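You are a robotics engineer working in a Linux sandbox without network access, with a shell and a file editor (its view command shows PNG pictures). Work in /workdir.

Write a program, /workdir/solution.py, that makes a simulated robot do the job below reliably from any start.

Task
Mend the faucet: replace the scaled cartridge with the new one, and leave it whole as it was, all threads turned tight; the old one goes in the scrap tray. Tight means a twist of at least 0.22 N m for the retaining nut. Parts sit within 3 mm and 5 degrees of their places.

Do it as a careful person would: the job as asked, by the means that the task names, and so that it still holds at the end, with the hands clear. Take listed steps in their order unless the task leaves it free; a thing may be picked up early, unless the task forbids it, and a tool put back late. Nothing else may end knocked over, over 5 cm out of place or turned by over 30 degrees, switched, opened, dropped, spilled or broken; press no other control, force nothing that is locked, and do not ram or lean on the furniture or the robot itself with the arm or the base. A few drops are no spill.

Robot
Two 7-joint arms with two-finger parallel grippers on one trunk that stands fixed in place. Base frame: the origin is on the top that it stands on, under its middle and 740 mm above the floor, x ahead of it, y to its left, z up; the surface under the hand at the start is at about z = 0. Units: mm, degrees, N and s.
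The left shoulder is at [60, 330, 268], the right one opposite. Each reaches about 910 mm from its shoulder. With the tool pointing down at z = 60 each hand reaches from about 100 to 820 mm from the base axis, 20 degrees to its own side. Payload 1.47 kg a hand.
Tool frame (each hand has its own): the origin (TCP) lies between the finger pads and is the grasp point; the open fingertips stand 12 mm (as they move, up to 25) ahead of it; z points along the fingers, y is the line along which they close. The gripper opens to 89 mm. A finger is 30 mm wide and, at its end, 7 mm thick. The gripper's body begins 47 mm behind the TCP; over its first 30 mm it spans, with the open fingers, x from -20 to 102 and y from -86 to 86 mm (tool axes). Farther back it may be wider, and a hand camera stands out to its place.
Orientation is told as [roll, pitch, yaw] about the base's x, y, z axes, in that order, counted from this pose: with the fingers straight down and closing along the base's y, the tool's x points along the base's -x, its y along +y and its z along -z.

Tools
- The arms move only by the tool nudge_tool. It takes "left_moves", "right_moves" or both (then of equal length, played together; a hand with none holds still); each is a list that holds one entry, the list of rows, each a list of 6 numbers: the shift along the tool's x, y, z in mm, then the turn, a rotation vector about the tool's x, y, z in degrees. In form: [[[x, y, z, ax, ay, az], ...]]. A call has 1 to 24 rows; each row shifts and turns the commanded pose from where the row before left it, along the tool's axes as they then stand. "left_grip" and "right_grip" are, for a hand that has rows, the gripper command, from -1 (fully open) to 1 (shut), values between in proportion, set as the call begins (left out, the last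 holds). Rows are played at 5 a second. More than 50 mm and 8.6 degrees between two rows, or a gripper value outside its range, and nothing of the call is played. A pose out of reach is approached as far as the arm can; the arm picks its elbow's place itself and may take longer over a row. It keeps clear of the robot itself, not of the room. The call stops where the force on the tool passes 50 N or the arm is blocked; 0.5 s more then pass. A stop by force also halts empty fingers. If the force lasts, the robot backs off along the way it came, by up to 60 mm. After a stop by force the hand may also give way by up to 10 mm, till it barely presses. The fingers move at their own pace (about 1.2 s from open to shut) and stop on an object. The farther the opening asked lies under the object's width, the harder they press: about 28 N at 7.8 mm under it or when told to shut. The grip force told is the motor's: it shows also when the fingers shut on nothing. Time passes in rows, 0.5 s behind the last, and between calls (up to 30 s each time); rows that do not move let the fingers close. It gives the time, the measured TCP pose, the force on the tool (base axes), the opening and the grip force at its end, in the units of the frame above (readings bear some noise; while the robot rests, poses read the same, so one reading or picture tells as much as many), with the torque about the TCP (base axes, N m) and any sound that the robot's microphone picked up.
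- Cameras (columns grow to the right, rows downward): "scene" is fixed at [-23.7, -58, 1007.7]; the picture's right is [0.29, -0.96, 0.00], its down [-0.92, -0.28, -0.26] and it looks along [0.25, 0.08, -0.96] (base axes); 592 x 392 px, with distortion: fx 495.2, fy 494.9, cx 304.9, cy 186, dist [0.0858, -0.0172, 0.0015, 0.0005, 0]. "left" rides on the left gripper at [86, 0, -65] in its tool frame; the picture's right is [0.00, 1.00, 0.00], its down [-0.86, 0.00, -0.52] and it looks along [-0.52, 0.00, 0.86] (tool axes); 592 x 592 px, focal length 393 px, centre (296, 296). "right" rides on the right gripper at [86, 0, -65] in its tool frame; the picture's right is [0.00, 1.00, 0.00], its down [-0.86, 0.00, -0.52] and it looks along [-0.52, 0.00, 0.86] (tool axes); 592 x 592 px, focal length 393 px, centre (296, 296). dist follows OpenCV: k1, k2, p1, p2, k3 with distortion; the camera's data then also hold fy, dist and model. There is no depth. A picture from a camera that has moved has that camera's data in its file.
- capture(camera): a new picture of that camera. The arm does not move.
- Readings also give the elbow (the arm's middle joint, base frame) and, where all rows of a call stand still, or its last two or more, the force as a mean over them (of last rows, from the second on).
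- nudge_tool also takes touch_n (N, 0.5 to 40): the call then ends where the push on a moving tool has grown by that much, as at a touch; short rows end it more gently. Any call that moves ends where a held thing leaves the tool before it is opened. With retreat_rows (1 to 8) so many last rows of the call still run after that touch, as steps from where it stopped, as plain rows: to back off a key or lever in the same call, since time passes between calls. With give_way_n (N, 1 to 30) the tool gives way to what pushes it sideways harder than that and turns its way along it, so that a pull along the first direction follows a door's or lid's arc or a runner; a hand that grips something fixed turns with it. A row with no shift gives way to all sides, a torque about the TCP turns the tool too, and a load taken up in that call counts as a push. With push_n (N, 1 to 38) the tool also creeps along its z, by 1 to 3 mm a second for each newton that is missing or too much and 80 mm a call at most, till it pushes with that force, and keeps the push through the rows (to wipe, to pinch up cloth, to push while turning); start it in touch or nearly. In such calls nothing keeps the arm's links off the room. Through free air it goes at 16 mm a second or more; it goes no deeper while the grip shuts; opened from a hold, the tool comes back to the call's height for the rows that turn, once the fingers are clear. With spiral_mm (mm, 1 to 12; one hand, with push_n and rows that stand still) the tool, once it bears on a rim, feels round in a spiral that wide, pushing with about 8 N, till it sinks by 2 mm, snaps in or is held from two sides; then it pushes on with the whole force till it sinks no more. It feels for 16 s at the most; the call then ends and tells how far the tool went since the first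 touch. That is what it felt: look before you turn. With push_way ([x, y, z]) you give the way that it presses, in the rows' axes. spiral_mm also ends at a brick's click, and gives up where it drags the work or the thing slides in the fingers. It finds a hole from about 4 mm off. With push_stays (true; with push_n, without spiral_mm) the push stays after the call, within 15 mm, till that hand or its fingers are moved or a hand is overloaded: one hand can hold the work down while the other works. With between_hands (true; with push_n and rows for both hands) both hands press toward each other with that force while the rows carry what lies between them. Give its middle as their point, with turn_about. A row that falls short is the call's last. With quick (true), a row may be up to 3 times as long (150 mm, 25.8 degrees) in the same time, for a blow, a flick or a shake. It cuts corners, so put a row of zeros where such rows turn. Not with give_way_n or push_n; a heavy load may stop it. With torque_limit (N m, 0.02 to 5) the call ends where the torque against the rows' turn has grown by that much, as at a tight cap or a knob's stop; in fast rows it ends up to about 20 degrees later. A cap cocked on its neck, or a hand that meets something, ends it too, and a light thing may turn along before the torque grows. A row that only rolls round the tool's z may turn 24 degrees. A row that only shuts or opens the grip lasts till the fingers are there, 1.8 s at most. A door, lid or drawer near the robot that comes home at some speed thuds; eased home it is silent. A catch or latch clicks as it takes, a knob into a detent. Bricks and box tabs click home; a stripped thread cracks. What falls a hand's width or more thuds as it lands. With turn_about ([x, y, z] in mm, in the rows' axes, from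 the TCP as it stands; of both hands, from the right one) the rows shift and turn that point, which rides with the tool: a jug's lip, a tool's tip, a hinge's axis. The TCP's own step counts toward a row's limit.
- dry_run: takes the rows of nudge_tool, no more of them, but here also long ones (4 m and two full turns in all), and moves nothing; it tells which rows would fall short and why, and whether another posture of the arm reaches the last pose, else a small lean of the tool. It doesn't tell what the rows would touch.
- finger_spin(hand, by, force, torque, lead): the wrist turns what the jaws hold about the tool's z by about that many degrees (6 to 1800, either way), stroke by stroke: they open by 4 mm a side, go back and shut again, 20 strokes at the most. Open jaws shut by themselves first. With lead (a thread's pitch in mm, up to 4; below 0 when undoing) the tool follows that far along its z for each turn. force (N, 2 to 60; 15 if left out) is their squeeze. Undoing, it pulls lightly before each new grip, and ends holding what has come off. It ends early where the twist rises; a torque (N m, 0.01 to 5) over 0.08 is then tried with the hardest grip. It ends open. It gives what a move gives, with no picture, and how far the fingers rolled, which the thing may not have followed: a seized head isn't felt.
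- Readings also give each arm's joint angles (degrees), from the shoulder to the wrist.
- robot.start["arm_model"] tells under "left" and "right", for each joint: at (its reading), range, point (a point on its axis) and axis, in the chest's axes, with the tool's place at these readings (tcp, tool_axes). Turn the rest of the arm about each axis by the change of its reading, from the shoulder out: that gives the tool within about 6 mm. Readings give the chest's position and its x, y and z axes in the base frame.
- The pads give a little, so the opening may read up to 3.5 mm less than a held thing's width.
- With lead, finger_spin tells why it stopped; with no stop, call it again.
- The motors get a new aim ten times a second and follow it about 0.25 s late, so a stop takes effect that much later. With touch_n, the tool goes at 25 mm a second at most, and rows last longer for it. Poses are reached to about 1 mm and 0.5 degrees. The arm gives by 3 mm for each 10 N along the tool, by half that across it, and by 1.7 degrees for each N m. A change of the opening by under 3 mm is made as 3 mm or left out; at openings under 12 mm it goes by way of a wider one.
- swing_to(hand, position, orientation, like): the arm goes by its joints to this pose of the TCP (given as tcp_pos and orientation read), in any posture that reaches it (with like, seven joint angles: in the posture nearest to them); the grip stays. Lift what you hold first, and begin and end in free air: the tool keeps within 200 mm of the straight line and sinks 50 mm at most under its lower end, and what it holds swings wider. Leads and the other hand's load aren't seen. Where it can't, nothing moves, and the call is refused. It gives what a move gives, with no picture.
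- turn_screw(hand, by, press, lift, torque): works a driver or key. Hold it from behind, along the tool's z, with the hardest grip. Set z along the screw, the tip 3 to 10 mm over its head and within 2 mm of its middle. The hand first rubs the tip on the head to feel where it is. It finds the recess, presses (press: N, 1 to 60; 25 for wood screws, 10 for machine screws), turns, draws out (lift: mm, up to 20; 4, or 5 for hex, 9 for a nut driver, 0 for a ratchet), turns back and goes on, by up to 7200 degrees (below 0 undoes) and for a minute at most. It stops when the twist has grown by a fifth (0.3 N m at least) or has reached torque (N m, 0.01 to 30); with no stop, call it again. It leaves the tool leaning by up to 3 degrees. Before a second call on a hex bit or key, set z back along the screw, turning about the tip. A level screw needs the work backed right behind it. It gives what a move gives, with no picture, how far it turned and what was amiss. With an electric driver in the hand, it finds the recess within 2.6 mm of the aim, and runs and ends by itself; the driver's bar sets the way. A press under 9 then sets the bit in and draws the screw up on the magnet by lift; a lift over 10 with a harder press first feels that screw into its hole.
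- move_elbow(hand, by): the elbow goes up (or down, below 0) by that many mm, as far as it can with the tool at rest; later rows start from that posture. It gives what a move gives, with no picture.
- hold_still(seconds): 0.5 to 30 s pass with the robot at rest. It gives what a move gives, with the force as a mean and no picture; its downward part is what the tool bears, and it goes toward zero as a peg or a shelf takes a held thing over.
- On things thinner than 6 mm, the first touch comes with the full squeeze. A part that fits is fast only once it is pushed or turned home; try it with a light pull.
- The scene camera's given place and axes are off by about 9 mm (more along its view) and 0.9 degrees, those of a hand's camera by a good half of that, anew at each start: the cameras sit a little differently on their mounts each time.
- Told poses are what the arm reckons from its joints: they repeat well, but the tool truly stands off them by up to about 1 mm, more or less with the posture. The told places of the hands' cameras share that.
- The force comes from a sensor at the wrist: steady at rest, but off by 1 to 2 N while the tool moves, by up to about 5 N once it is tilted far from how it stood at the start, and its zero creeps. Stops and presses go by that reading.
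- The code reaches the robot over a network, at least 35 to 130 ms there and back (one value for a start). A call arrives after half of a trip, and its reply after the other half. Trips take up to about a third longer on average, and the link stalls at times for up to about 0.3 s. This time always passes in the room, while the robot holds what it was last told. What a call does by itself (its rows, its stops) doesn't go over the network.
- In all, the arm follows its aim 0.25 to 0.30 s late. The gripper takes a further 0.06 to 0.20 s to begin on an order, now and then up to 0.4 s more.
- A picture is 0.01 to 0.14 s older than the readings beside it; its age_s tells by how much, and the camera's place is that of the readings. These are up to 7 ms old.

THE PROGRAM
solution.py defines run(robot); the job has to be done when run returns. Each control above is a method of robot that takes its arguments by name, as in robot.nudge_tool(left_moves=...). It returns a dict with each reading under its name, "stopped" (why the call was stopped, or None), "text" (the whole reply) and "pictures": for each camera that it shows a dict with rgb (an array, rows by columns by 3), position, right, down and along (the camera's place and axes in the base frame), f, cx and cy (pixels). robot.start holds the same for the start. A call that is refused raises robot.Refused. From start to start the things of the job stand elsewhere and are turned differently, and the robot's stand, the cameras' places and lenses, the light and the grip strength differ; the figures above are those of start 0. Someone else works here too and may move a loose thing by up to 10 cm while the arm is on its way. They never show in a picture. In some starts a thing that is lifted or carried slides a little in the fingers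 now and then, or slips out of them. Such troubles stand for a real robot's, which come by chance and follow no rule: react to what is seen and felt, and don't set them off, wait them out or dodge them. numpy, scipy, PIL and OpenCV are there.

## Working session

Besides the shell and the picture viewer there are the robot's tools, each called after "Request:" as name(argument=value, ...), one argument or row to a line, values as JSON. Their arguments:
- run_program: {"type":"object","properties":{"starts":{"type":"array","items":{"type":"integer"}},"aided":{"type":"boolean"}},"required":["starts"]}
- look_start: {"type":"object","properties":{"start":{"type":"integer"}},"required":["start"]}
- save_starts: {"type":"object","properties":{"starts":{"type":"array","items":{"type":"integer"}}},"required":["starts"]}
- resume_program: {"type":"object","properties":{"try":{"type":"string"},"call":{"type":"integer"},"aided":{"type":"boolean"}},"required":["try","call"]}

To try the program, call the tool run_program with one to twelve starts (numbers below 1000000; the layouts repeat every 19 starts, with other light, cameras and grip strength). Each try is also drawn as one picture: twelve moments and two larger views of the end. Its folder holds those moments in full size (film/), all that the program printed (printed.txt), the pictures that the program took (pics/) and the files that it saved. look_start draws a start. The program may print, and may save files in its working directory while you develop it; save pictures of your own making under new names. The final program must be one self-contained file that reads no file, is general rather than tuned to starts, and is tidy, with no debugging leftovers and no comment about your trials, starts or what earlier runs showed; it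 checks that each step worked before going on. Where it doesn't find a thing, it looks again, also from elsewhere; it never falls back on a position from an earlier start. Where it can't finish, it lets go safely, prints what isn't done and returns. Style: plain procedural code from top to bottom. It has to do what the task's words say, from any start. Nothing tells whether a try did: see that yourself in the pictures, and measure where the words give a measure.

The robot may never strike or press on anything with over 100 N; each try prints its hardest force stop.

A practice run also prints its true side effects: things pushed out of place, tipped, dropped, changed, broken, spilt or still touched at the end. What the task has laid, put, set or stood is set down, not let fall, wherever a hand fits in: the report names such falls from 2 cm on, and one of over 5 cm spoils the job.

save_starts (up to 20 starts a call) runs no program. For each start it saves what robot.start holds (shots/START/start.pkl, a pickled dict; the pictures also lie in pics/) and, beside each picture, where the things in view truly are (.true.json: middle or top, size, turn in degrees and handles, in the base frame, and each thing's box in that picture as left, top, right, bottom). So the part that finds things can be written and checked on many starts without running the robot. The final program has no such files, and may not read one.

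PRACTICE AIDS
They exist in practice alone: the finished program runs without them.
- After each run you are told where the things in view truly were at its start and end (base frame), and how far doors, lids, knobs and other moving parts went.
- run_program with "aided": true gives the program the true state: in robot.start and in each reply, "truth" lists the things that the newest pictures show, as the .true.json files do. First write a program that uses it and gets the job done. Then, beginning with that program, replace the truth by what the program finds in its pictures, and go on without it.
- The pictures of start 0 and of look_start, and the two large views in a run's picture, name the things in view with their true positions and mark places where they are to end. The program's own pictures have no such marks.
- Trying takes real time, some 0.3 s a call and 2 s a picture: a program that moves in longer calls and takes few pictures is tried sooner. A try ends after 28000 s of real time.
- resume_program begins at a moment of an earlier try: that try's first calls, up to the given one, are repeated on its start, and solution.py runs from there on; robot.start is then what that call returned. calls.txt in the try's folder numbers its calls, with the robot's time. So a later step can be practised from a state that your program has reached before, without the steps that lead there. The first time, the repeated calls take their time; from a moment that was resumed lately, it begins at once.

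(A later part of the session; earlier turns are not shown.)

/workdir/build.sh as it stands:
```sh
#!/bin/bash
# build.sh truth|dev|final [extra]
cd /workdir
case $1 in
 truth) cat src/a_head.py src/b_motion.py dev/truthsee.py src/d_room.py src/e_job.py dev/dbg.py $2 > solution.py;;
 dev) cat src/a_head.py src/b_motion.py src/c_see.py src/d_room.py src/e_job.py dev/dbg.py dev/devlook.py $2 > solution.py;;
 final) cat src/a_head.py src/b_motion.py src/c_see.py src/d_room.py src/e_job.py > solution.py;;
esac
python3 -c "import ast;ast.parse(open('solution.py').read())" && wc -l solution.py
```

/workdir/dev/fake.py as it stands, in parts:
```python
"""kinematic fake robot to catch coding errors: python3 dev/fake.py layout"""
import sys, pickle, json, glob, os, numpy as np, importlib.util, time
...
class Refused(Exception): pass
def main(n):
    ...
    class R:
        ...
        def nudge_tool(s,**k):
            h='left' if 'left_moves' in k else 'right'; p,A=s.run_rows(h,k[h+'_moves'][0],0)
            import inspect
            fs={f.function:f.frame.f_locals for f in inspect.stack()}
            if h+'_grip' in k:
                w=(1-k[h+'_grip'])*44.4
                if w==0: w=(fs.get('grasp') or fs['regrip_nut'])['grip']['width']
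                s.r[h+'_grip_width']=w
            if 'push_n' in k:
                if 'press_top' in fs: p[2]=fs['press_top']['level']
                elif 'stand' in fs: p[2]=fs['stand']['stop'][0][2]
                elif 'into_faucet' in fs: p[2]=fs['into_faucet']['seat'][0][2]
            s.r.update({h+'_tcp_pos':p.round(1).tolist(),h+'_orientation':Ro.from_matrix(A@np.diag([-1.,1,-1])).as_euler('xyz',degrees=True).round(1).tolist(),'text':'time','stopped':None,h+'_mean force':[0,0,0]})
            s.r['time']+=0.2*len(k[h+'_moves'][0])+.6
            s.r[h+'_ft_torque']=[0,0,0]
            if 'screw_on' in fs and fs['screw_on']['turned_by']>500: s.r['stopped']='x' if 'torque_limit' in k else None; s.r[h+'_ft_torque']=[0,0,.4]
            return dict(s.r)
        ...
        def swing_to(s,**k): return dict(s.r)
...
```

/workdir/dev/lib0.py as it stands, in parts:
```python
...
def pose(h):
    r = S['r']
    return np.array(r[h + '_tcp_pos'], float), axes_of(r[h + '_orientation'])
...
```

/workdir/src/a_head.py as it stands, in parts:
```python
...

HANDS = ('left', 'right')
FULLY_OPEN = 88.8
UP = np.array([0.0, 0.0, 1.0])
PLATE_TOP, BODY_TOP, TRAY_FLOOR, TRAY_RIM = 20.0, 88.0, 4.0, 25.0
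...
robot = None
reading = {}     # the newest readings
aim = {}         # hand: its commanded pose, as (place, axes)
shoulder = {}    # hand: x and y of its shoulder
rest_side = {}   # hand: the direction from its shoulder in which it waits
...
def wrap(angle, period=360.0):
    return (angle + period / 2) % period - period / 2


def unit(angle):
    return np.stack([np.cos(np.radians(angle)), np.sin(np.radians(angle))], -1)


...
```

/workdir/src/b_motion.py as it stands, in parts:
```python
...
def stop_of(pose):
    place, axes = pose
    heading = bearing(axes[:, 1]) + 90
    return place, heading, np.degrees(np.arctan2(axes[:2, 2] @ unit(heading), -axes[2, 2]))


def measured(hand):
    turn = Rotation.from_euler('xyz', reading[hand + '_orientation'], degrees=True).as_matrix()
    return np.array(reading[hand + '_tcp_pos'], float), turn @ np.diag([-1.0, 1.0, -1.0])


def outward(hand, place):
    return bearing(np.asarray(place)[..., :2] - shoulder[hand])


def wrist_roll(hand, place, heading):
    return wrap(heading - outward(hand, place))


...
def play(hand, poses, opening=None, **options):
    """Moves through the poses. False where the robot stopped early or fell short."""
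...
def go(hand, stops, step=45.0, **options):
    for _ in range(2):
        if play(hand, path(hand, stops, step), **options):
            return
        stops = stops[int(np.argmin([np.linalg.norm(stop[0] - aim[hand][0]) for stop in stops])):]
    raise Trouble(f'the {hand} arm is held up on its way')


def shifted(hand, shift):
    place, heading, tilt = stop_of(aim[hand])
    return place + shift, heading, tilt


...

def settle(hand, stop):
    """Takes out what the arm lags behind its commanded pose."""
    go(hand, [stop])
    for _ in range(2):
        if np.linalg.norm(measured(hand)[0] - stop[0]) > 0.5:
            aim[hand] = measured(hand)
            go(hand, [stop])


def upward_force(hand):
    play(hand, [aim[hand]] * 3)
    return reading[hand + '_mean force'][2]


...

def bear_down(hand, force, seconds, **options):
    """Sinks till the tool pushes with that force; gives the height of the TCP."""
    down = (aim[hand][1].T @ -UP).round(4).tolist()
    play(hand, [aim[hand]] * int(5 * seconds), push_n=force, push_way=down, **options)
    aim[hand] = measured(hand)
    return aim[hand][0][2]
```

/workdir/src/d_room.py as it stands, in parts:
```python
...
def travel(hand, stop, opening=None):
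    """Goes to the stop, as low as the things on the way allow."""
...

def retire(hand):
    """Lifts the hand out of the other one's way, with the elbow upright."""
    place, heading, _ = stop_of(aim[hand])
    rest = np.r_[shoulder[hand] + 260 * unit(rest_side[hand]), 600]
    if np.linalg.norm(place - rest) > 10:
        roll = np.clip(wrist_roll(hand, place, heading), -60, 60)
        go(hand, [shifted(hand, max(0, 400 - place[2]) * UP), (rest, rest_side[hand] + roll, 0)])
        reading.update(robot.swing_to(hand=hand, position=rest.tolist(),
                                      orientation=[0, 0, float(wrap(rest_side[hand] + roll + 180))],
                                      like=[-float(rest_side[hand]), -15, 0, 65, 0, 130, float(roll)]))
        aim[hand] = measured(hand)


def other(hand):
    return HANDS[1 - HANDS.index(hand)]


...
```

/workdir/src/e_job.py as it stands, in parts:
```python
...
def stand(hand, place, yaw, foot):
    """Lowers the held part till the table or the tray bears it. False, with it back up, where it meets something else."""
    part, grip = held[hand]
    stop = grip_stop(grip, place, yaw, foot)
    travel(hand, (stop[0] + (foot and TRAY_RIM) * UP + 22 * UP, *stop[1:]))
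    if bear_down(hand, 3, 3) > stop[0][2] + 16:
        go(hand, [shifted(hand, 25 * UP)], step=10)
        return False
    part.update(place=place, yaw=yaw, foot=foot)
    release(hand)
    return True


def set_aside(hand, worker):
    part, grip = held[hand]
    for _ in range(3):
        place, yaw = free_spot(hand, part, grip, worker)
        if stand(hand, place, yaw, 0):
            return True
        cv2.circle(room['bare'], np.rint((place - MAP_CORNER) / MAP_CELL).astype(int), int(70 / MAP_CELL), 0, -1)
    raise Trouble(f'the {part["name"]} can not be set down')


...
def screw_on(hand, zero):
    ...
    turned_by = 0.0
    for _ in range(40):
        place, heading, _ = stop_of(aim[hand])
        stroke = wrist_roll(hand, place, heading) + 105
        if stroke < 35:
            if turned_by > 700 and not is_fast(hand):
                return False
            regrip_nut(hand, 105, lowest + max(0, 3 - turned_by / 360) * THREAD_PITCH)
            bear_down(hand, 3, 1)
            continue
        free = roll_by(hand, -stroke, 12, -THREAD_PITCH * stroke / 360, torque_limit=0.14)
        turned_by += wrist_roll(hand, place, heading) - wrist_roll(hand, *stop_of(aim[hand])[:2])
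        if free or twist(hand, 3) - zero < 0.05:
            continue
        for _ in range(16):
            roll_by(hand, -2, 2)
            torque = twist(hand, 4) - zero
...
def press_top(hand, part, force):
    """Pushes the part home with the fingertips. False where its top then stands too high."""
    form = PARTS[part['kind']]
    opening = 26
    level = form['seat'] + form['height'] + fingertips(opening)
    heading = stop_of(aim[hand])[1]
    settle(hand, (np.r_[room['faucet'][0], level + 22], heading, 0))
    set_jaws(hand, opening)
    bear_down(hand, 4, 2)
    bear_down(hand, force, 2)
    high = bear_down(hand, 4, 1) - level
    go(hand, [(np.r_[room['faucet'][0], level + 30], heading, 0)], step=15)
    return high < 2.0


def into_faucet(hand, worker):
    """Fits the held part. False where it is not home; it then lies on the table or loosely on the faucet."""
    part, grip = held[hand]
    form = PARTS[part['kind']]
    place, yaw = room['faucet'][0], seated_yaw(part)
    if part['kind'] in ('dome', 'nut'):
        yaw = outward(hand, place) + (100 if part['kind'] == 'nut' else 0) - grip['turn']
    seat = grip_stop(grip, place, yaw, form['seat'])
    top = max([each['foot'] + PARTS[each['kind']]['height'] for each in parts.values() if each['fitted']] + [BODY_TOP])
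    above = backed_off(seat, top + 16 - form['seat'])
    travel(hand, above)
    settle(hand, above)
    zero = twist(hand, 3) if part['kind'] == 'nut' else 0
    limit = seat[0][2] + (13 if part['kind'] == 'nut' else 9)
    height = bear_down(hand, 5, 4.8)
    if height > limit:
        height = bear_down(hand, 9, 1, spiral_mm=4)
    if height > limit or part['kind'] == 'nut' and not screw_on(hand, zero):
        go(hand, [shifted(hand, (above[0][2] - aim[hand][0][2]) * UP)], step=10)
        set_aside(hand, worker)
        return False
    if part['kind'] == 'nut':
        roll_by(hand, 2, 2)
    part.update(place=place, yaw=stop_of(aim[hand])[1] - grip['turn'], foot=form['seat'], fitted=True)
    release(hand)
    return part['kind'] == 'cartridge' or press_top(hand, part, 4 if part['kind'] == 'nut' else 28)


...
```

```bash
cd /workdir; cut -c1-175 runs/022_start114/log.txt | sed -n '1,3p;9,13p;26,76p'; echo ...;  cut -c1-175 runs/022_start114/log.txt | tail -62
```

```text
1 t3 survey/retire r [281.7, -194.0, 599.4] o [0.0, 0.1, -88.5] F [-0.1, 0.0, -0.4] Tz 0.0 w 89.0 q [39, -15, -4, 64, -1, 130, -58] 
2 t4 survey/retire r [281.3, -194.1, 599.7] o [0.0, 0.1, -88.4] F [0.0, 0.1, 0.1] Tz 0.0 w 89.0 q [54, -15, -14, 64, -5, 130, -53] 
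3 t5 survey l [368.9, 132.3, 399.6] o [0.0, -0.1, 0.0] F [-0.1, 0.0, 0.1] Tz 0.0 w 89.0 q [63, -22, -23, 108, -8, 92, -138] 
   snap 3 survey 
10 t16 survey/retire l [279.1, 190.0, 600.1] o [0.2, 0.3, -152.9] F [-0.4, -0.7, 0.3] Tz 0.0 w 89.0 q [-23, -20, 30, 64, 13, 132, 42] 
11 t18 survey/retire l [279.4, 189.5, 600.4] o [0.1, 0.0, -152.6] F [0.1, -0.1, 0.0] Tz 0.0 w 89.0 q [33, -15, 0, 64, 0, 130, 60] 
12 t18 survey r [281.2, -194.1, 599.7] o [0.0, 0.1, -88.3] F [0.2, 0.1, -0.1] Tz -0.01 w 89.0 q [54, -15, -14, 64, -5, 130, -53] 
13 t21 survey r [260.3, -110.2, 449.5] o [0.0, 31.0, -42.3] F [0.0, -0.8, -0.6] Tz -0.04 w 89.0 q [68, -32, -29, 110, 16, 100, -91] 
   snap 9 hub 
27 t44 centre_on_faucet/travel l [201.9, 0.8, 183.3] o [0.2, 0.0, 8.4] F [-0.2, -0.1, 0.0] Tz 0.0 w 89.0 q [68, -18, -1, 143, 0, 55, -104] 
   snap 10 hub 
30 t48 hover_over/travel l [202.0, 1.0, 183.0] o [0.1, -0.1, 110.0] F [-0.2, -0.1, -0.1] Tz -0.01 w 64.0 q [52, -18, 13, 143, 5, 55, -7] {'grip': -0.44}
   snap 11 leverF [('cartridge', [229.0, 243.0], 0.0, -45.0, 0), ('dome cover', [203.0, 0.0], 88.0, -70.0, 0), ('faucet lever', [214.0, -32.0], 107.0, -70.0, 0)]
32 t50 grasp/settle l [202.5, 1.1, 171.2] o [0.2, -0.2, 109.9] F [-0.2, -0.2, -0.1] Tz 0.0 w 64.0 q [52, -17, 13, 144, 5, 53, -7] 
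33 t50 grasp/settle l [202.7, -0.2, 172.3] o [-0.3, 0.1, 109.9] F [0.1, -0.2, 0.0] Tz 0.0 w 64.0 q [52, -17, 13, 144, 4, 53, -7] 
34 t53 grasp/ease_to l [202.9, -0.3, 133.6] o [-0.3, 0.1, 109.9] F [0.0, -0.2, 0.2] Tz 0.0 w 64.0 q [52, -13, 14, 147, 4, 45, -6] {'touch_n': 10}
35 t55 grasp/set_jaws l [202.9, -0.2, 133.8] o [-0.3, 0.1, 109.9] F [0.0, -0.2, 0.2] Tz 0.01 w 41.6 q [52, -13, 14, 147, 4, 45, -6] {'grip': 1.0}
36 t56 lift l [202.9, -0.5, 141.3] o [-0.3, 0.1, 109.9] F [0.2, -0.1, -1.1] Tz 0.0 w 41.6 q [52, -14, 14, 146, 4, 47, -6] 
   >> heard: pop
37 t57 lift l [202.3, 0.4, 162.6] o [-0.3, 0.1, 109.9] F [0.0, -0.2, -1.2] Tz 0.0 w 41.6 q [52, -16, 14, 145, 4, 51, -7] 
39 t70 set_aside/stand/travel l [337.9, 0.2, 49.1] o [-0.1, 0.1, 119.9] F [0.1, -0.3, -1.1] Tz 0.0 w 41.6 q [42, 11, 7, 137, -2, 31, -8] 
40 t73 set_aside/stand/bear_down l [338.3, 0.3, 30.4] o [-0.1, 0.1, 119.9] F [0.2, -0.2, -1.1] Tz 0.0 w 41.6 q [42, 14, 6, 137, -3, 28, -7] {'push_n': 3}
41 t74 stand/release/set_jaws l [338.3, 0.2, 30.5] o [-0.1, 0.2, 120.1] F [0.2, -0.1, 0.2] Tz 0.0 w 64.3 q [42, 14, 6, 137, -3, 28, -7] {'grip': -0.44}
42 t76 set_aside/stand/release l [338.1, 0.4, 81.1] o [-0.1, 0.2, 120.1] F [0.0, 0.0, -0.2] Tz 0.0 w 64.3 q [41, 6, 7, 136, -1, 37, -8] 
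44 t78 hover_over/travel l [202.3, -0.4, 164.0] o [-0.1, 0.0, 110.3] F [0.1, -0.1, 0.1] Tz 0.0 w 64.3 q [50, -17, 16, 145, 6, 51, -7] {'grip': -0.49}
   snap 12 domeF [('cartridge', [229.0, 243.0], 0.0, -45.0, 0), ('retaining nut', [203.0, 0.0], 80.0, -70.0, 0), ('dome cover', [203.0, 0.0], 88.0, -70.0, 0), ('faucet lever',
46 t79 grasp/settle l [202.8, -0.5, 152.1] o [0.0, -0.1, 110.3] F [0.3, -0.1, -0.2] Tz 0.0 w 64.3 q [49, -15, 16, 145, 5, 49, -7] 
47 t80 grasp/settle l [202.8, -0.5, 152.2] o [0.0, 0.0, 109.8] F [0.2, -0.3, 0.1] Tz 0.0 w 64.3 q [49, -15, 16, 145, 5, 49, -8] 
48 t81 grasp/settle l [202.7, 0.6, 152.2] o [0.0, 0.0, 110.3] F [0.1, -0.1, 0.0] Tz 0.0 w 64.3 q [49, -15, 16, 146, 5, 49, -7] 
49 t83 grasp/ease_to l [203.2, 0.8, 113.1] o [0.0, -0.1, 110.3] F [0.1, -0.1, 0.3] Tz 0.0 w 64.3 q [49, -10, 17, 149, 4, 41, -6] {'touch_n': 10}
50 t85 grasp/set_jaws l [202.7, 0.5, 113.4] o [0.0, 0.0, 110.2] F [0.0, -0.2, 0.4] Tz -0.01 w 45.1 q [49, -11, 17, 149, 5, 41, -7] {'grip': 1.0}
51 t87 lift l [203.2, 0.3, 121.2] o [0.0, 0.0, 110.2] F [0.1, -0.1, -0.1] Tz 0.0 w 45.1 q [49, -12, 17, 148, 5, 43, -7] 
   >> heard: pop
52 t88 lift l [202.8, 0.8, 161.7] o [0.1, 0.0, 110.3] F [0.2, -0.2, -0.3] Tz 0.0 w 45.1 q [49, -17, 16, 145, 6, 51, -8] 
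54 t95 set_aside/stand/travel l [217.7, 150.8, 46.7] o [-0.1, 0.1, 120.2] F [0.0, 0.1, 0.0] Tz 0.0 w 45.1 q [42, -23, 8, 175, 7, 28, -15] 
55 t99 set_aside/stand/bear_down l [217.8, 150.2, 29.5] o [-0.1, 0.1, 120.2] F [0.0, 0.0, 0.1] Tz 0.0 w 45.1 q [42, -18, 9, 175, 7, 22, -15] {'push_n': 3}
56 t100 stand/release/set_jaws l [217.7, 150.3, 29.4] o [-0.1, 0.1, 120.2] F [0.0, 0.1, 0.3] Tz 0.01 w 65.6 q [42, -18, 9, 175, 7, 22, -15] {'grip': -0.49}
57 t101 set_aside/stand/release l [217.5, 150.5, 79.6] o [-0.1, 0.2, 120.2] F [0.0, -0.3, -0.5] Tz 0.0 w 65.6 q [42, -33, 8, 173, 6, 39, -15] 
59 t104 hover_over/travel l [203.1, 0.1, 165.8] o [0.1, 0.0, 139.8] F [0.2, -0.1, 0.0] Tz 0.01 w 49.6 q [42, -18, 23, 144, 9, 52, 19] {'grip': -0.13}
   snap 13 nutF [('cartridge', [229.0, 243.0], 0.0, -45.0, 0), ('retaining nut', [203.0, 0.0], 80.0, -70.0, 0), ('dome cover', [218.0, 150.0], 0.0, -59.0, 0), ('faucet lever',
61 t105 grasp/settle l [202.5, -0.1, 155.1] o [0.2, 0.0, 139.8] F [0.1, -0.1, 0.1] Tz 0.0 w 49.6 q [42, -17, 24, 145, 9, 50, 19] 
62 t106 grasp/settle l [203.0, 0.6, 153.5] o [-0.2, -0.2, 140.3] F [0.1, -0.3, 0.1] Tz 0.01 w 49.6 q [41, -16, 24, 145, 8, 50, 20] 
63 t107 grasp/settle l [203.1, -0.3, 153.6] o [0.2, 0.1, 139.8] F [-0.1, -0.1, 0.2] Tz 0.0 w 49.6 q [42, -16, 24, 145, 9, 49, 19] 
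64 t109 grasp/ease_to l [203.0, -0.1, 115.5] o [0.1, 0.0, 139.8] F [0.1, -0.2, 0.0] Tz 0.01 w 49.6 q [41, -11, 25, 148, 7, 42, 20] {'touch_n': 10}
65 t110 grasp/set_jaws l [203.0, -0.1, 115.6] o [0.1, 0.0, 139.8] F [0.5, 0.5, 0.3] Tz -0.01 w 32.0 q [41, -11, 25, 148, 7, 42, 20] {'grip': 1.0}
66 t112 unscrew/regrip_nut/set_jaws l [203.0, -0.1, 115.6] o [0.1, 0.0, 139.8] F [0.0, -0.1, 0.1] Tz 0.0 w 46.4 q [41, -11, 25, 148, 7, 42, 20] {'grip': -0.04}
67 t114 unscrew/regrip_nut/roll_by l [203.2, -0.6, 115.3] o [-0.1, 0.0, 19.5] F [-0.1, -0.1, 0.0] Tz 0.0 w 46.4 q [54, -10, 12, 148, 3, 41, -96] 
68 t114 unscrew/regrip_nut/settle l [203.3, -0.6, 115.3] o [-0.1, 0.0, 19.8] F [-0.1, -0.2, 0.1] Tz 0.0 w 46.4 q [54, -10, 12, 148, 3, 41, -96] 
69 t115 unscrew/regrip_nut/settle l [203.6, 0.4, 116.5] o [-0.1, 0.0, 19.8] F [0.0, -0.1, -0.1] Tz 0.0 w 46.4 q [53, -11, 12, 148, 3, 42, -96] 
70 t116 unscrew/regrip_nut/settle l [202.3, -0.4, 115.2] o [-0.1, 0.0, 20.3] F [0.2, -0.2, 0.1] Tz 0.0 w 46.4 q [54, -10, 12, 148, 3, 41, -95] 
71 t118 unscrew/regrip_nut/set_jaws l [202.3, -0.2, 115.3] o [0.0, 0.0, 20.2] F [0.0, 0.6, 0.3] Tz -0.03 w 32.0 q [54, -11, 12, 148, 3, 41, -95] {'grip': 1.0}
72 t121 lift/unscrew/roll_by l [203.7, 0.0, 116.0] o [-0.1, 0.1, -159.4] F [1.6, 5.1, 5.0] Tz -0.04 w 32.0 q [32, -12, 34, 148, 10, 42, 79] 
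73 t123 unscrew/regrip_nut/set_jaws l [203.7, 0.1, 116.0] o [-0.1, 0.1, -159.1] F [0.1, -0.2, -0.1] Tz 0.0 w 46.4 q [32, -12, 34, 148, 10, 42, 79] {'grip': -0.04}
74 t126 unscrew/regrip_nut/roll_by l [202.5, -0.5, 115.6] o [0.1, -0.3, 20.0] F [0.1, 0.1, 0.0] Tz 0.0 w 46.4 q [52, -10, 14, 148, 3, 42, -95] 
75 t126 unscrew/regrip_nut/settle l [202.7, -0.5, 115.7] o [0.1, -0.3, 20.3] F [0.2, 0.1, -0.1] Tz 0.01 w 46.4 q [52, -10, 14, 148, 3, 42, -95] 
76 t127 unscrew/regrip_nut/settle l [203.1, 0.5, 116.7] o [-0.2, 0.4, 19.8] F [0.1, 0.0, 0.0] Tz 0.0 w 46.4 q [52, -11, 13, 148, 4, 42, -97] 
77 t128 unscrew/regrip_nut/settle l [202.7, -0.5, 116.7] o [0.1, -0.3, 19.8] F [0.0, -0.1, -0.1] Tz 0.01 w 46.4 q [52, -11, 14, 148, 3, 42, -96] 
78 t129 unscrew/regrip_nut/set_jaws l [202.7, -0.2, 116.7] o [0.1, -0.3, 20.3] F [-0.2, 1.3, 0.4] Tz -0.02 w 32.0 q [52, -11, 14, 148, 3, 42, -95] {'grip': 1.0}
79 t133 lift/unscrew/roll_by l [203.2, -0.0, 117.4] o [0.0, 0.0, -159.6] F [3.6, -0.2, 0.8] Tz -0.03 w 32.0 q [31, -13, 35, 148, 11, 43, 78] 
...
102 t168 unscrew/regrip_nut/settle l [204.0, -0.4, 119.0] o [0.3, 0.2, 20.1] F [-0.1, 0.0, 0.2] Tz 0.0 w 46.4 q [50, -11, 16, 148, 4, 43, -97] 
103 t169 unscrew/regrip_nut/set_jaws l [203.8, 0.1, 118.9] o [0.3, 0.2, 20.1] F [-0.8, 1.7, 0.6] Tz 0.01 w 32.0 q [50, -11, 16, 148, 4, 43, -97] {'grip': 1.0}
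104 t173 lift/unscrew/roll_by l [202.6, -0.2, 119.7] o [-0.2, -0.3, -159.8] F [-3.8, 4.1, 4.1] Tz -0.01 w 32.0 q [28, -13, 38, 148, 12, 43, 77] 
105 t174 unscrew/is_fast/upward_force l [202.6, -0.2, 119.7] o [-0.2, -0.3, -159.7] F [-3.6, 2.3, 3.6] Tz 0.03 w 32.0 q [28, -13, 38, 148, 12, 43, 77] 
106 t175 lift/unscrew/is_fast l [202.6, -0.2, 119.7] o [-0.2, -0.3, -159.9] F [-2.2, -1.4, -4.4] Tz 0.04 w 32.0 q [29, -13, 37, 148, 12, 43, 77] 
107 t176 unscrew/is_fast/upward_force l [202.6, -0.2, 119.7] o [-0.2, -0.3, -159.9] F [-2.2, -1.5, -4.4] Tz 0.04 w 32.0 q [29, -13, 37, 148, 12, 43, 76] 
108 t177 lift/unscrew/is_fast l [202.6, -0.2, 119.7] o [-0.2, -0.3, -159.9] F [-4.1, 2.2, 3.3] Tz 0.04 w 32.0 q [28, -13, 38, 148, 12, 43, 77] 
109 t179 unscrew/regrip_nut/set_jaws l [202.6, -0.2, 119.7] o [-0.2, -0.3, -159.9] F [0.0, 0.0, 0.1] Tz 0.0 w 46.4 q [29, -13, 37, 148, 12, 43, 77] {'grip': -0.04}
110 t182 unscrew/regrip_nut/roll_by l [203.3, -0.6, 119.1] o [0.2, 0.0, 19.8] F [-0.7, 0.2, 0.2] Tz 0.0 w 46.4 q [50, -11, 16, 148, 4, 43, -97] 
111 t182 unscrew/regrip_nut/settle l [203.1, -0.5, 119.1] o [0.2, 0.0, 20.1] F [-0.1, 0.0, 0.1] Tz 0.0 w 46.4 q [50, -11, 16, 148, 4, 43, -97] 
112 t183 unscrew/regrip_nut/settle l [203.2, 0.4, 119.1] o [0.2, 0.0, 20.1] F [-0.1, -0.2, 0.0] Tz 0.0 w 46.4 q [50, -11, 16, 148, 4, 43, -97] 
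113 t184 unscrew/regrip_nut/settle l [203.0, -0.7, 120.2] o [0.2, 0.0, 20.1] F [-0.2, -0.2, 0.0] Tz 0.0 w 46.4 q [50, -11, 16, 148, 4, 43, -97] 
114 t186 unscrew/regrip_nut/set_jaws l [202.9, 0.0, 120.1] o [0.0, 0.2, 20.0] F [-0.6, 0.4, 0.8] Tz -0.01 w 32.0 q [50, -11, 16, 148, 5, 42, -97] {'grip': 1.0}
115 t189 lift/unscrew/roll_by l [203.0, -0.3, 120.7] o [-0.1, 0.2, -160.1] F [-0.3, 0.5, 2.6] Tz 0.0 w 32.0 q [27, -14, 39, 148, 13, 44, 76] 
116 t190 unscrew/is_fast/upward_force l [203.0, -0.3, 120.7] o [-0.1, 0.2, -160.1] F [-0.4, 0.6, 2.8] Tz 0.0 w 32.0 q [27, -14, 39, 148, 13, 44, 76] 
117 t192 lift/unscrew/is_fast l [202.7, 0.0, 122.7] o [-0.1, 0.2, -160.4] F [0.2, -0.1, -0.5] Tz 0.0 w 32.0 q [27, -14, 39, 148, 13, 44, 76] 
118 t193 unscrew/is_fast/upward_force l [202.7, 0.0, 122.6] o [-0.1, 0.2, -160.4] F [0.0, -0.1, -0.6] Tz 0.0 w 32.0 q [27, -14, 39, 148, 13, 44, 76] 
119 t194 lift/unscrew/is_fast l [203.0, -0.5, 120.6] o [-0.1, 0.2, -160.4] F [-0.3, 0.7, 2.4] Tz 0.01 w 32.0 q [27, -14, 39, 148, 13, 44, 76] 
120 t195 lift l [203.1, 0.1, 127.9] o [-0.1, 0.1, -160.4] F [0.0, 0.0, -0.6] Tz 0.0 w 32.0 q [27, -15, 39, 147, 13, 45, 75] 
121 t197 lift l [202.9, -0.4, 176.1] o [-0.1, 0.2, -160.4] F [-0.3, -0.1, -0.7] Tz 0.0 w 32.0 q [28, -21, 36, 143, 15, 55, 73] 
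123 t204 set_aside/stand/travel l [307.7, 104.8, 57.4] o [-0.1, 0.1, -160.4] F [-0.4, -0.3, -0.6] Tz 0.01 w 32.0 q [16, -6, 26, 156, 5, 29, 58] 
124 t207 set_aside/stand/bear_down l [307.9, 104.6, 40.4] o [-0.1, 0.1, -160.4] F [0.0, -0.1, -0.5] Tz 0.0 w 32.0 q [16, -2, 26, 156, 2, 25, 60] {'push_n': 3}
125 t208 stand/release/set_jaws l [307.9, 104.6, 40.4] o [-0.1, 0.1, -159.9] F [0.0, -0.1, 0.4] Tz 0.01 w 50.6 q [15, -2, 26, 156, 2, 25, 60] {'grip': -0.13}
126 t210 set_aside/stand/release l [307.7, 104.8, 90.3] o [0.4, -0.1, -160.4] F [-0.1, 0.0, 0.0] Tz 0.0 w 50.6 q [18, -13, 25, 155, 9, 36, 54] 
128 t214 hover_over/travel l [203.5, 0.4, 178.8] o [0.1, 0.2, 110.1] F [0.1, 0.0, -0.1] Tz 0.0 w 30.4 q [41, -19, 23, 143, 9, 54, -11] {'grip': 0.32}
   snap 14 oldcartridgeF [('cartridge', [229.0, 243.0], 0.0, -45.0, 0), ('retaining nut', [308.0, 104.0], 0.0, -71.0, 0), ('dome cover', [218.0, 150.0], 0.0, -59.0, 0), ('fauc
130 t215 grasp/settle l [204.2, -0.2, 167.0] o [0.1, 0.2, 110.2] F [0.0, 0.1, 0.2] Tz 0.01 w 30.4 q [41, -18, 24, 144, 9, 52, -11] 
131 t216 grasp/settle l [202.4, -0.0, 166.3] o [0.1, 0.2, 110.2] F [-0.1, -0.1, 0.2] Tz 0.0 w 30.4 q [41, -18, 24, 144, 9, 52, -10] 
132 t216 grasp/settle l [203.3, -0.3, 167.0] o [-0.1, -0.3, 109.7] F [0.1, -0.2, 0.2] Tz 0.0 w 30.4 q [41, -18, 24, 144, 9, 52, -10] 
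133 t219 grasp/ease_to l [203.2, 0.1, 128.4] o [-0.1, -0.3, 109.7] F [0.0, -0.3, 0.3] Tz 0.0 w 30.4 q [41, -13, 25, 147, 7, 45, -9] {'touch_n': 10}
134 t220 grasp/set_jaws l [203.2, 0.1, 128.4] o [-0.1, -0.3, 109.7] F [0.0, -0.1, 0.2] Tz 0.0 w 9.0 q [41, -13, 25, 147, 7, 45, -9] {'grip': 1.0}
135 t222 lift l [202.8, 0.8, 136.5] o [-0.1, -0.2, 109.7] F [0.0, -0.1, -0.6] Tz 0.0 w 9.0 q [41, -14, 25, 147, 8, 46, -10] 
136 t224 lift l [203.3, -0.1, 186.5] o [-0.1, -0.3, 109.7] F [-0.1, -0.1, -0.2] Tz 0.0 w 9.0 q [41, -19, 23, 142, 9, 56, -11] 
138 t228 into_tray/travel l [252.7, -254.8, 155.3] o [0.0, -0.2, 99.7] F [-0.1, -0.1, -0.3] Tz 0.0 w 9.0 q [52, 34, 26, 84, -16, 64, 1] 
   snap 15 tray [('cartridge', [229.0, 243.0], 0.0, -45.0, 0), ('dome cover', [218.0, 150.0], 0.0, -59.0, 0), ('faucet lever', [354.0, -27.0], 0.0, -59.0, 0), ('scaled cartrid
140 t229 into_tray/stand/travel l [252.3, -255.2, 132.9] o [0.0, -0.2, 99.7] F [-0.2, -0.1, -0.4] Tz 0.01 w 9.0 q [52, 36, 25, 86, -17, 62, 1] 
141 t233 into_tray/stand/bear_down l [251.7, -254.9, 110.7] o [0.0, -0.2, 99.7] F [-0.1, -0.3, -0.2] Tz 0.0 w 9.0 q [52, 37, 25, 87, -17, 59, 2] {'push_n': 3}
142 t234 into_tray/stand l [252.0, -254.5, 136.0] o [0.0, -0.2, 99.7] F [0.0, -0.1, -0.4] Tz 0.0 w 9.0 q [52, 35, 26, 86, -16, 62, 1] 
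144 t236 into_tray/travel l [253.2, -254.8, 156.7] o [0.0, -0.2, 100.2] F [0.0, -0.1, -0.4] Tz 0.0 w 9.0 q [52, 34, 26, 84, -16, 65, 1] 
   snap 16 tray [('cartridge', [229.0, 243.0], 0.0, -45.0, 0), ('dome cover', [218.0, 150.0], 0.0, -59.0, 0), ('faucet lever', [354.0, -27.0], 0.0, -59.0, 0), ('scaled cartrid
146 t238 into_tray/stand/travel l [253.9, -254.5, 133.5] o [0.0, -0.2, 100.2] F [0.1, 0.0, -0.3] Tz 0.01 w 9.0 q [52, 36, 25, 86, -16, 62, 1] 
147 t241 into_tray/stand/bear_down l [253.2, -255.2, 112.0] o [0.0, -0.2, 100.2] F [0.2, 0.1, -0.3] Tz 0.01 w 9.0 q [52, 37, 25, 87, -17, 59, 2] {'push_n': 3}
148 t242 into_tray/stand l [253.2, -254.2, 137.5] o [0.0, -0.2, 100.2] F [-0.1, -0.1, -0.5] Tz 0.0 w 9.0 q [52, 35, 25, 85, -16, 62, 1] 
150 t244 into_tray/travel l [253.0, -254.8, 156.4] o [0.1, 0.2, 99.7] F [-0.2, 0.0, -0.1] Tz 0.0 w 9.0 q [51, 34, 26, 84, -16, 64, 0] 
   snap 17 tray [('cartridge', [229.0, 243.0], 0.0, -45.0, 0), ('dome cover', [218.0, 150.0], 0.0, -59.0, 0), ('faucet lever', [354.0, -27.0], 0.0, -59.0, 0), ('scaled cartrid
152 t246 into_tray/stand/travel l [253.0, -254.6, 134.5] o [0.1, 0.2, 99.7] F [-0.2, 0.0, -0.4] Tz 0.01 w 9.0 q [51, 35, 26, 86, -16, 61, 1] 
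153 t250 into_tray/stand/bear_down l [253.2, -255.1, 113.9] o [0.1, 0.2, 99.7] F [0.0, -0.3, -0.2] Tz 0.0 w 9.0 q [52, 37, 25, 87, -17, 59, 1] {'push_n': 3}
154 t252 into_tray/stand l [253.1, -254.9, 138.2] o [0.2, 0.2, 99.7] F [-0.2, -0.1, -0.6] Tz 0.0 w 9.0 q [51, 35, 26, 86, -16, 62, 1] 
156 t253 into_tray/travel l [253.0, -254.8, 155.4] o [-0.1, 0.0, 100.2] F [0.1, 0.0, -0.3] Tz 0.01 w 9.0 q [52, 34, 26, 84, -16, 64, 1] 
   snap 18 tray [('cartridge', [229.0, 243.0], 0.0, -45.0, 0), ('dome cover', [218.0, 150.0], 0.0, -59.0, 0), ('faucet lever', [354.0, -27.0], 0.0, -59.0, 0), ('scaled cartrid
158 t255 into_tray/stand/travel l [252.3, -254.6, 132.1] o [-0.1, 0.0, 100.2] F [-0.1, 0.0, -0.1] Tz 0.0 w 9.0 q [52, 35, 25, 86, -16, 61, 2] 
159 t259 into_tray/stand/bear_down l [252.5, -254.7, 111.1] o [-0.1, 0.0, 100.2] F [-0.2, 0.1, -0.3] Tz 0.0 w 9.0 q [52, 37, 25, 87, -17, 58, 2] {'push_n': 3}
160 t260 into_tray/stand l [252.8, -254.4, 135.5] o [-0.1, 0.0, 100.2] F [-0.2, -0.1, -0.6] Tz 0.0 w 9.0 q [52, 35, 25, 86, -16, 61, 1] 
161 t265 let_go_safely/bear_down l [252.3, -254.7, 100.2] o [-0.1, 0.0, 100.2] F [0.1, -0.2, -0.2] Tz 0.0 w 9.0 q [52, 38, 24, 88, -18, 57, 2] {'push_n': 3}
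162 t271 let_go_safely/bear_down l [253.2, -254.4, 85.9] o [0.0, 0.1, 100.2] F [-0.1, -1.1, 2.7] Tz 0.01 w 9.0 q [52, 39, 24, 89, -18, 55, 2] {'push_n': 3}
163 t276 let_go_safely/bear_down l [252.7, -254.4, 85.9] o [-0.1, -0.1, 100.2] F [0.0, 0.2, 2.6] Tz 0.01 w 9.0 q [52, 39, 24, 88, -18, 55, 3] {'push_n': 3}
164 t277 let_go_safely/release/set_jaws l [252.6, -254.3, 84.7] o [-0.1, -0.1, 100.2] F [-0.2, -0.2, 0.2] Tz 0.01 w 30.1 q [52, 39, 24, 89, -18, 55, 3] {'grip': 0.32}
165 t279 let_go_safely/release l [252.3, -254.5, 135.1] o [-0.1, -0.1, 100.2] F [-0.2, -0.1, -0.5] Tz 0.0 w 30.1 q [52, 35, 25, 86, -16, 61, 1] 
166 t280 let_go_safely/retire l [253.2, -254.2, 299.6] o [0.1, 0.1, 100.2] F [-0.8, -0.1, -0.4] Tz 0.0 w 29.4 q [54, 32, 27, 64, -14, 86, 0] 
   >> left hand out of reach, approached as far as the arm can: row 4 (row 4: the arm would meet the other arm; short by 12.0 mm and 0.0 degrees)
167 t281 let_go_safely/retire l [253.0, -254.0, 299.1] o [0.2, 0.0, 100.2] F [-0.2, -0.3, 0.4] Tz 0.0 w 29.4 q [54, 32, 27, 64, -13, 86, 0] 
   >> left hand out of reach, approached as far as the arm can: row 1 (row 1: the arm would meet the other arm; short by 34.0 mm and 0.0 degrees)
```

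```bash
cd /workdir; python3 - <<'E'
import pickle,numpy as np
for n in (0,3,2,100003):
  st=pickle.load(open(f'shots/{n}/start.pkl','rb'))
  for h in('left','right'):
    m=st['arm_model'][h]; a=m['axis']; print(n,h,m['at'][0],a[0],round(np.degrees(np.arctan2(a[1][1],a[1][0]))-90+m['at'][0],1), m['range'][0], m['point'][0])
E
```

```text
0 left 53.34 [0.0, 0.0, -1.0] -0.0 [-175.0, 175.0] [60.0, 330.0, 0.0]
0 right 78.54 [0.0, 0.0, 1.0] 157.1 [-175.0, 175.0] [60.0, -330.0, 0.0]
3 left 38.93 [0.0, 0.0, -1.0] 0.0 [-175.0, 175.0] [60.0, 330.0, 0.0]
3 right -56.09 [0.0, 0.0, 1.0] -112.2 [-175.0, 175.0] [60.0, -330.0, 0.0]
2 left -45.07 [0.0, 0.0, -1.0] -0.0 [-175.0, 175.0] [60.0, 330.0, 0.0]
2 right 40.96 [0.0, 0.0, 1.0] 81.9 [-175.0, 175.0] [60.0, -330.0, 0.0]
100003 left 33.83 [0.0, 0.0, -1.0] 0.0 [-175.0, 175.0] [60.0, 330.0, 0.0]
100003 right -57.02 [0.0, 0.0, 1.0] -114.0 [-175.0, 175.0] [60.0, -330.0, 0.0]
```

```bash
cd /workdir; python3 - <<'E'
def sub(f,a,b,c=1):
    s=open(f).read(); assert a in s,(f,a); open(f,'w').write(s.replace(a,b) if c==0 else s.replace(a,b,c))
def between(f,a,b,new):
    s=open(f).read(); i=s.index(a); j=s.index(b,i) if b else len(s); open(f,'w').write(s[:i]+new+s[j:])
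open('dev/ed.py','w').write('''def sub(f,a,b,c=1):
    s=open(f).read(); assert a in s,(f,a); open(f,'w').write(s.replace(a,b) if c==0 else s.replace(a,b,c))
def between(f,a,b,new):
    s=open(f).read(); i=s.index(a); j=s.index(b,i+1) if b else len(s); open(f,'w').write(s[:i]+new+s[j:])
A,B,C,D,E=['/workdir/src/'+n for n in ('a_head.py','b_motion.py','c_see.py','d_room.py','e_job.py')]
''')
A,B,C,D,E=['/workdir/src/'+n for n in ('a_head.py','b_motion.py','c_see.py','d_room.py','e_job.py')]
sub(A,"HANDS = ('left', 'right')\n","HANDS = ('left', 'right')\nSIDE = {'left': 1, 'right': -1}\n")
between(D,"def retire(hand):","def other(hand):",'''def lookout(hand):
    return np.array([260.0, 110.0 * SIDE[hand], 450.0])


def retire(hand):
    """Lifts the hand out of the other one's way, with the elbow upright."""
    place, heading, _ = stop_of(aim[hand])
    rest = np.r_[shoulder[hand] + 260 * unit(rest_side[hand]), 600]
    if np.linalg.norm(place - rest) < 10:
        return
    roll = np.clip(wrist_roll(hand, place, heading), -60, 60)
    if place[2] < 400 and room:
        travel(hand, (lookout(hand), outward(hand, lookout(hand)) + roll, 0))
    go(hand, [shifted(hand, max(0, 400 - aim[hand][0][2]) * UP), (rest, rest_side[hand] + roll, 0)])
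    posture = [-SIDE[hand] * rest_side[hand], -15, 0, 65, 0, 130, SIDE[hand] * roll]
    reading.update(robot.swing_to(hand=hand, position=rest.tolist(), like=[float(angle) for angle in posture],
                                  orientation=[0, 0, float(wrap(rest_side[hand] + roll + 180))]))
    aim[hand] = measured(hand)


''')
between(B,"def settle(hand, stop):","def upward_force",'''def settle(hand, stop):
    """Goes to the stop and takes out any drift of the commanded pose."""
    go(hand, [stop])
    place, axes = aim[hand]
    miss = measured(hand)[0] - place
    if np.linalg.norm(miss) > 1.2:
        aim[hand] = place + 0.6 * miss, axes
        go(hand, [stop])


''')
between(B,"def bear_down(",None,'''def bear_down(hand, force, **options):
    """Sinks till the tool pushes with that force; gives the height of the TCP."""
    for _ in range(25):
        place, axes = aim[hand]
        play(hand, [aim[hand]] * 8, push_n=force, push_way=(axes.T @ -UP).round(4).tolist(), **options)
        here, push = measured(hand)[0], reading[hand + '_force'][2]
        aim[hand] = np.r_[(here if options else place)[:2], here[2] - 0.3 * max(push, 0)], axes
        if options or push > 0.75 * force:
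            break
    return here[2]
''')
sub(E,"(stop[0] + (foot and TRAY_RIM) * UP + 22 * UP, *stop[1:])","(stop[0] + 22 * UP, *stop[1:])")
sub(E,"bear_down(hand, 3, 3)","bear_down(hand, 4)")
sub(E,"bear_down(hand, 3, 1)","bear_down(hand, 3)")
sub(E,"""    bear_down(hand, 4, 2)
    bear_down(hand, force, 2)
    high = bear_down(hand, 4, 1) - level
""","""    bear_down(hand, 5)
    high = bear_down(hand, force) - level
""")
sub(E,"bear_down(hand, 5, 4.8)","bear_down(hand, 6)")
sub(E,"bear_down(hand, 9, 1, spiral_mm=4)","bear_down(hand, 9, spiral_mm=4)")
sub(E,"""            for _ in range(3):
                bear_down(hand, 3, 4.8)
""","""            bear_down(hand, 5)
""")
sub(E,"4 if part['kind'] == 'nut' else 28","5 if part['kind'] == 'nut' else 30")
sub(D,"> 235)","> 260)")
sub('dev/fake.py',"            s.r[h+'_ft_torque']=[0,0,0]","            s.r[h+'_ft_torque']=[0,0,0]; s.r[h+'_force']=[0,0,k.get('push_n',0)]")
E
./build.sh truth; python3 dev/fake.py 0
```

```text
811 solution.py
0   l lever [338.   0.] 300 tilt 0;   l dome [248. 150.] 280 tilt 0;   l nut [338.  90.] -10 tilt 0;   l old cartridge [ 253. -255.] 100 tilt 0; sim 279 cpu 15.6
```

Request:
run_program(
  starts=[114],
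  aided=true,
)

```text
start 114: the program ran to its end; ended at 608 s after 380 calls; force stops 0; side effects: none; picture: runs/023_start114/film.png
truly, at the start (base frame, mm): cartridge middle [229.0, 243.0, 37.0], turned -45.0 degrees; dome cover middle [203.0, 0.0, 97.0], turned -70.0 degrees; faucet lever middle [214.0, -32.0, 119.0], turned -70.0 degrees; faucet scrap top [253.0, -255.0, 4.0], turned -70.0 degrees; leaflet middle [531.0, 85.0, 133.0], turned -87.0 degrees; scrap tray middle [253.0, -255.0, 13.0], turned -70.0 degrees
truly, at the end (base frame, mm): dome cover middle [203.0, 0.0, 97.0], turned -106.0 degrees; faucet lever middle [215.0, -31.0, 119.0], turned -70.0 degrees; scaled cartridge middle [253.0, -255.0, 41.0], turned -81.0 degrees; faucet scrap top [253.0, -255.0, 4.0], turned -70.0 degrees
Done: take the lever off
Done: take the dome cover off
Done: unscrew the retaining nut
Done: put the old cartridge into the tray
Done: put the new cartridge in
The nut is tight at 0.45 N m after 3.0 turns.
Done: screw the retaining nut tight
Done: put the dome cover on
Done: put the lever on
```

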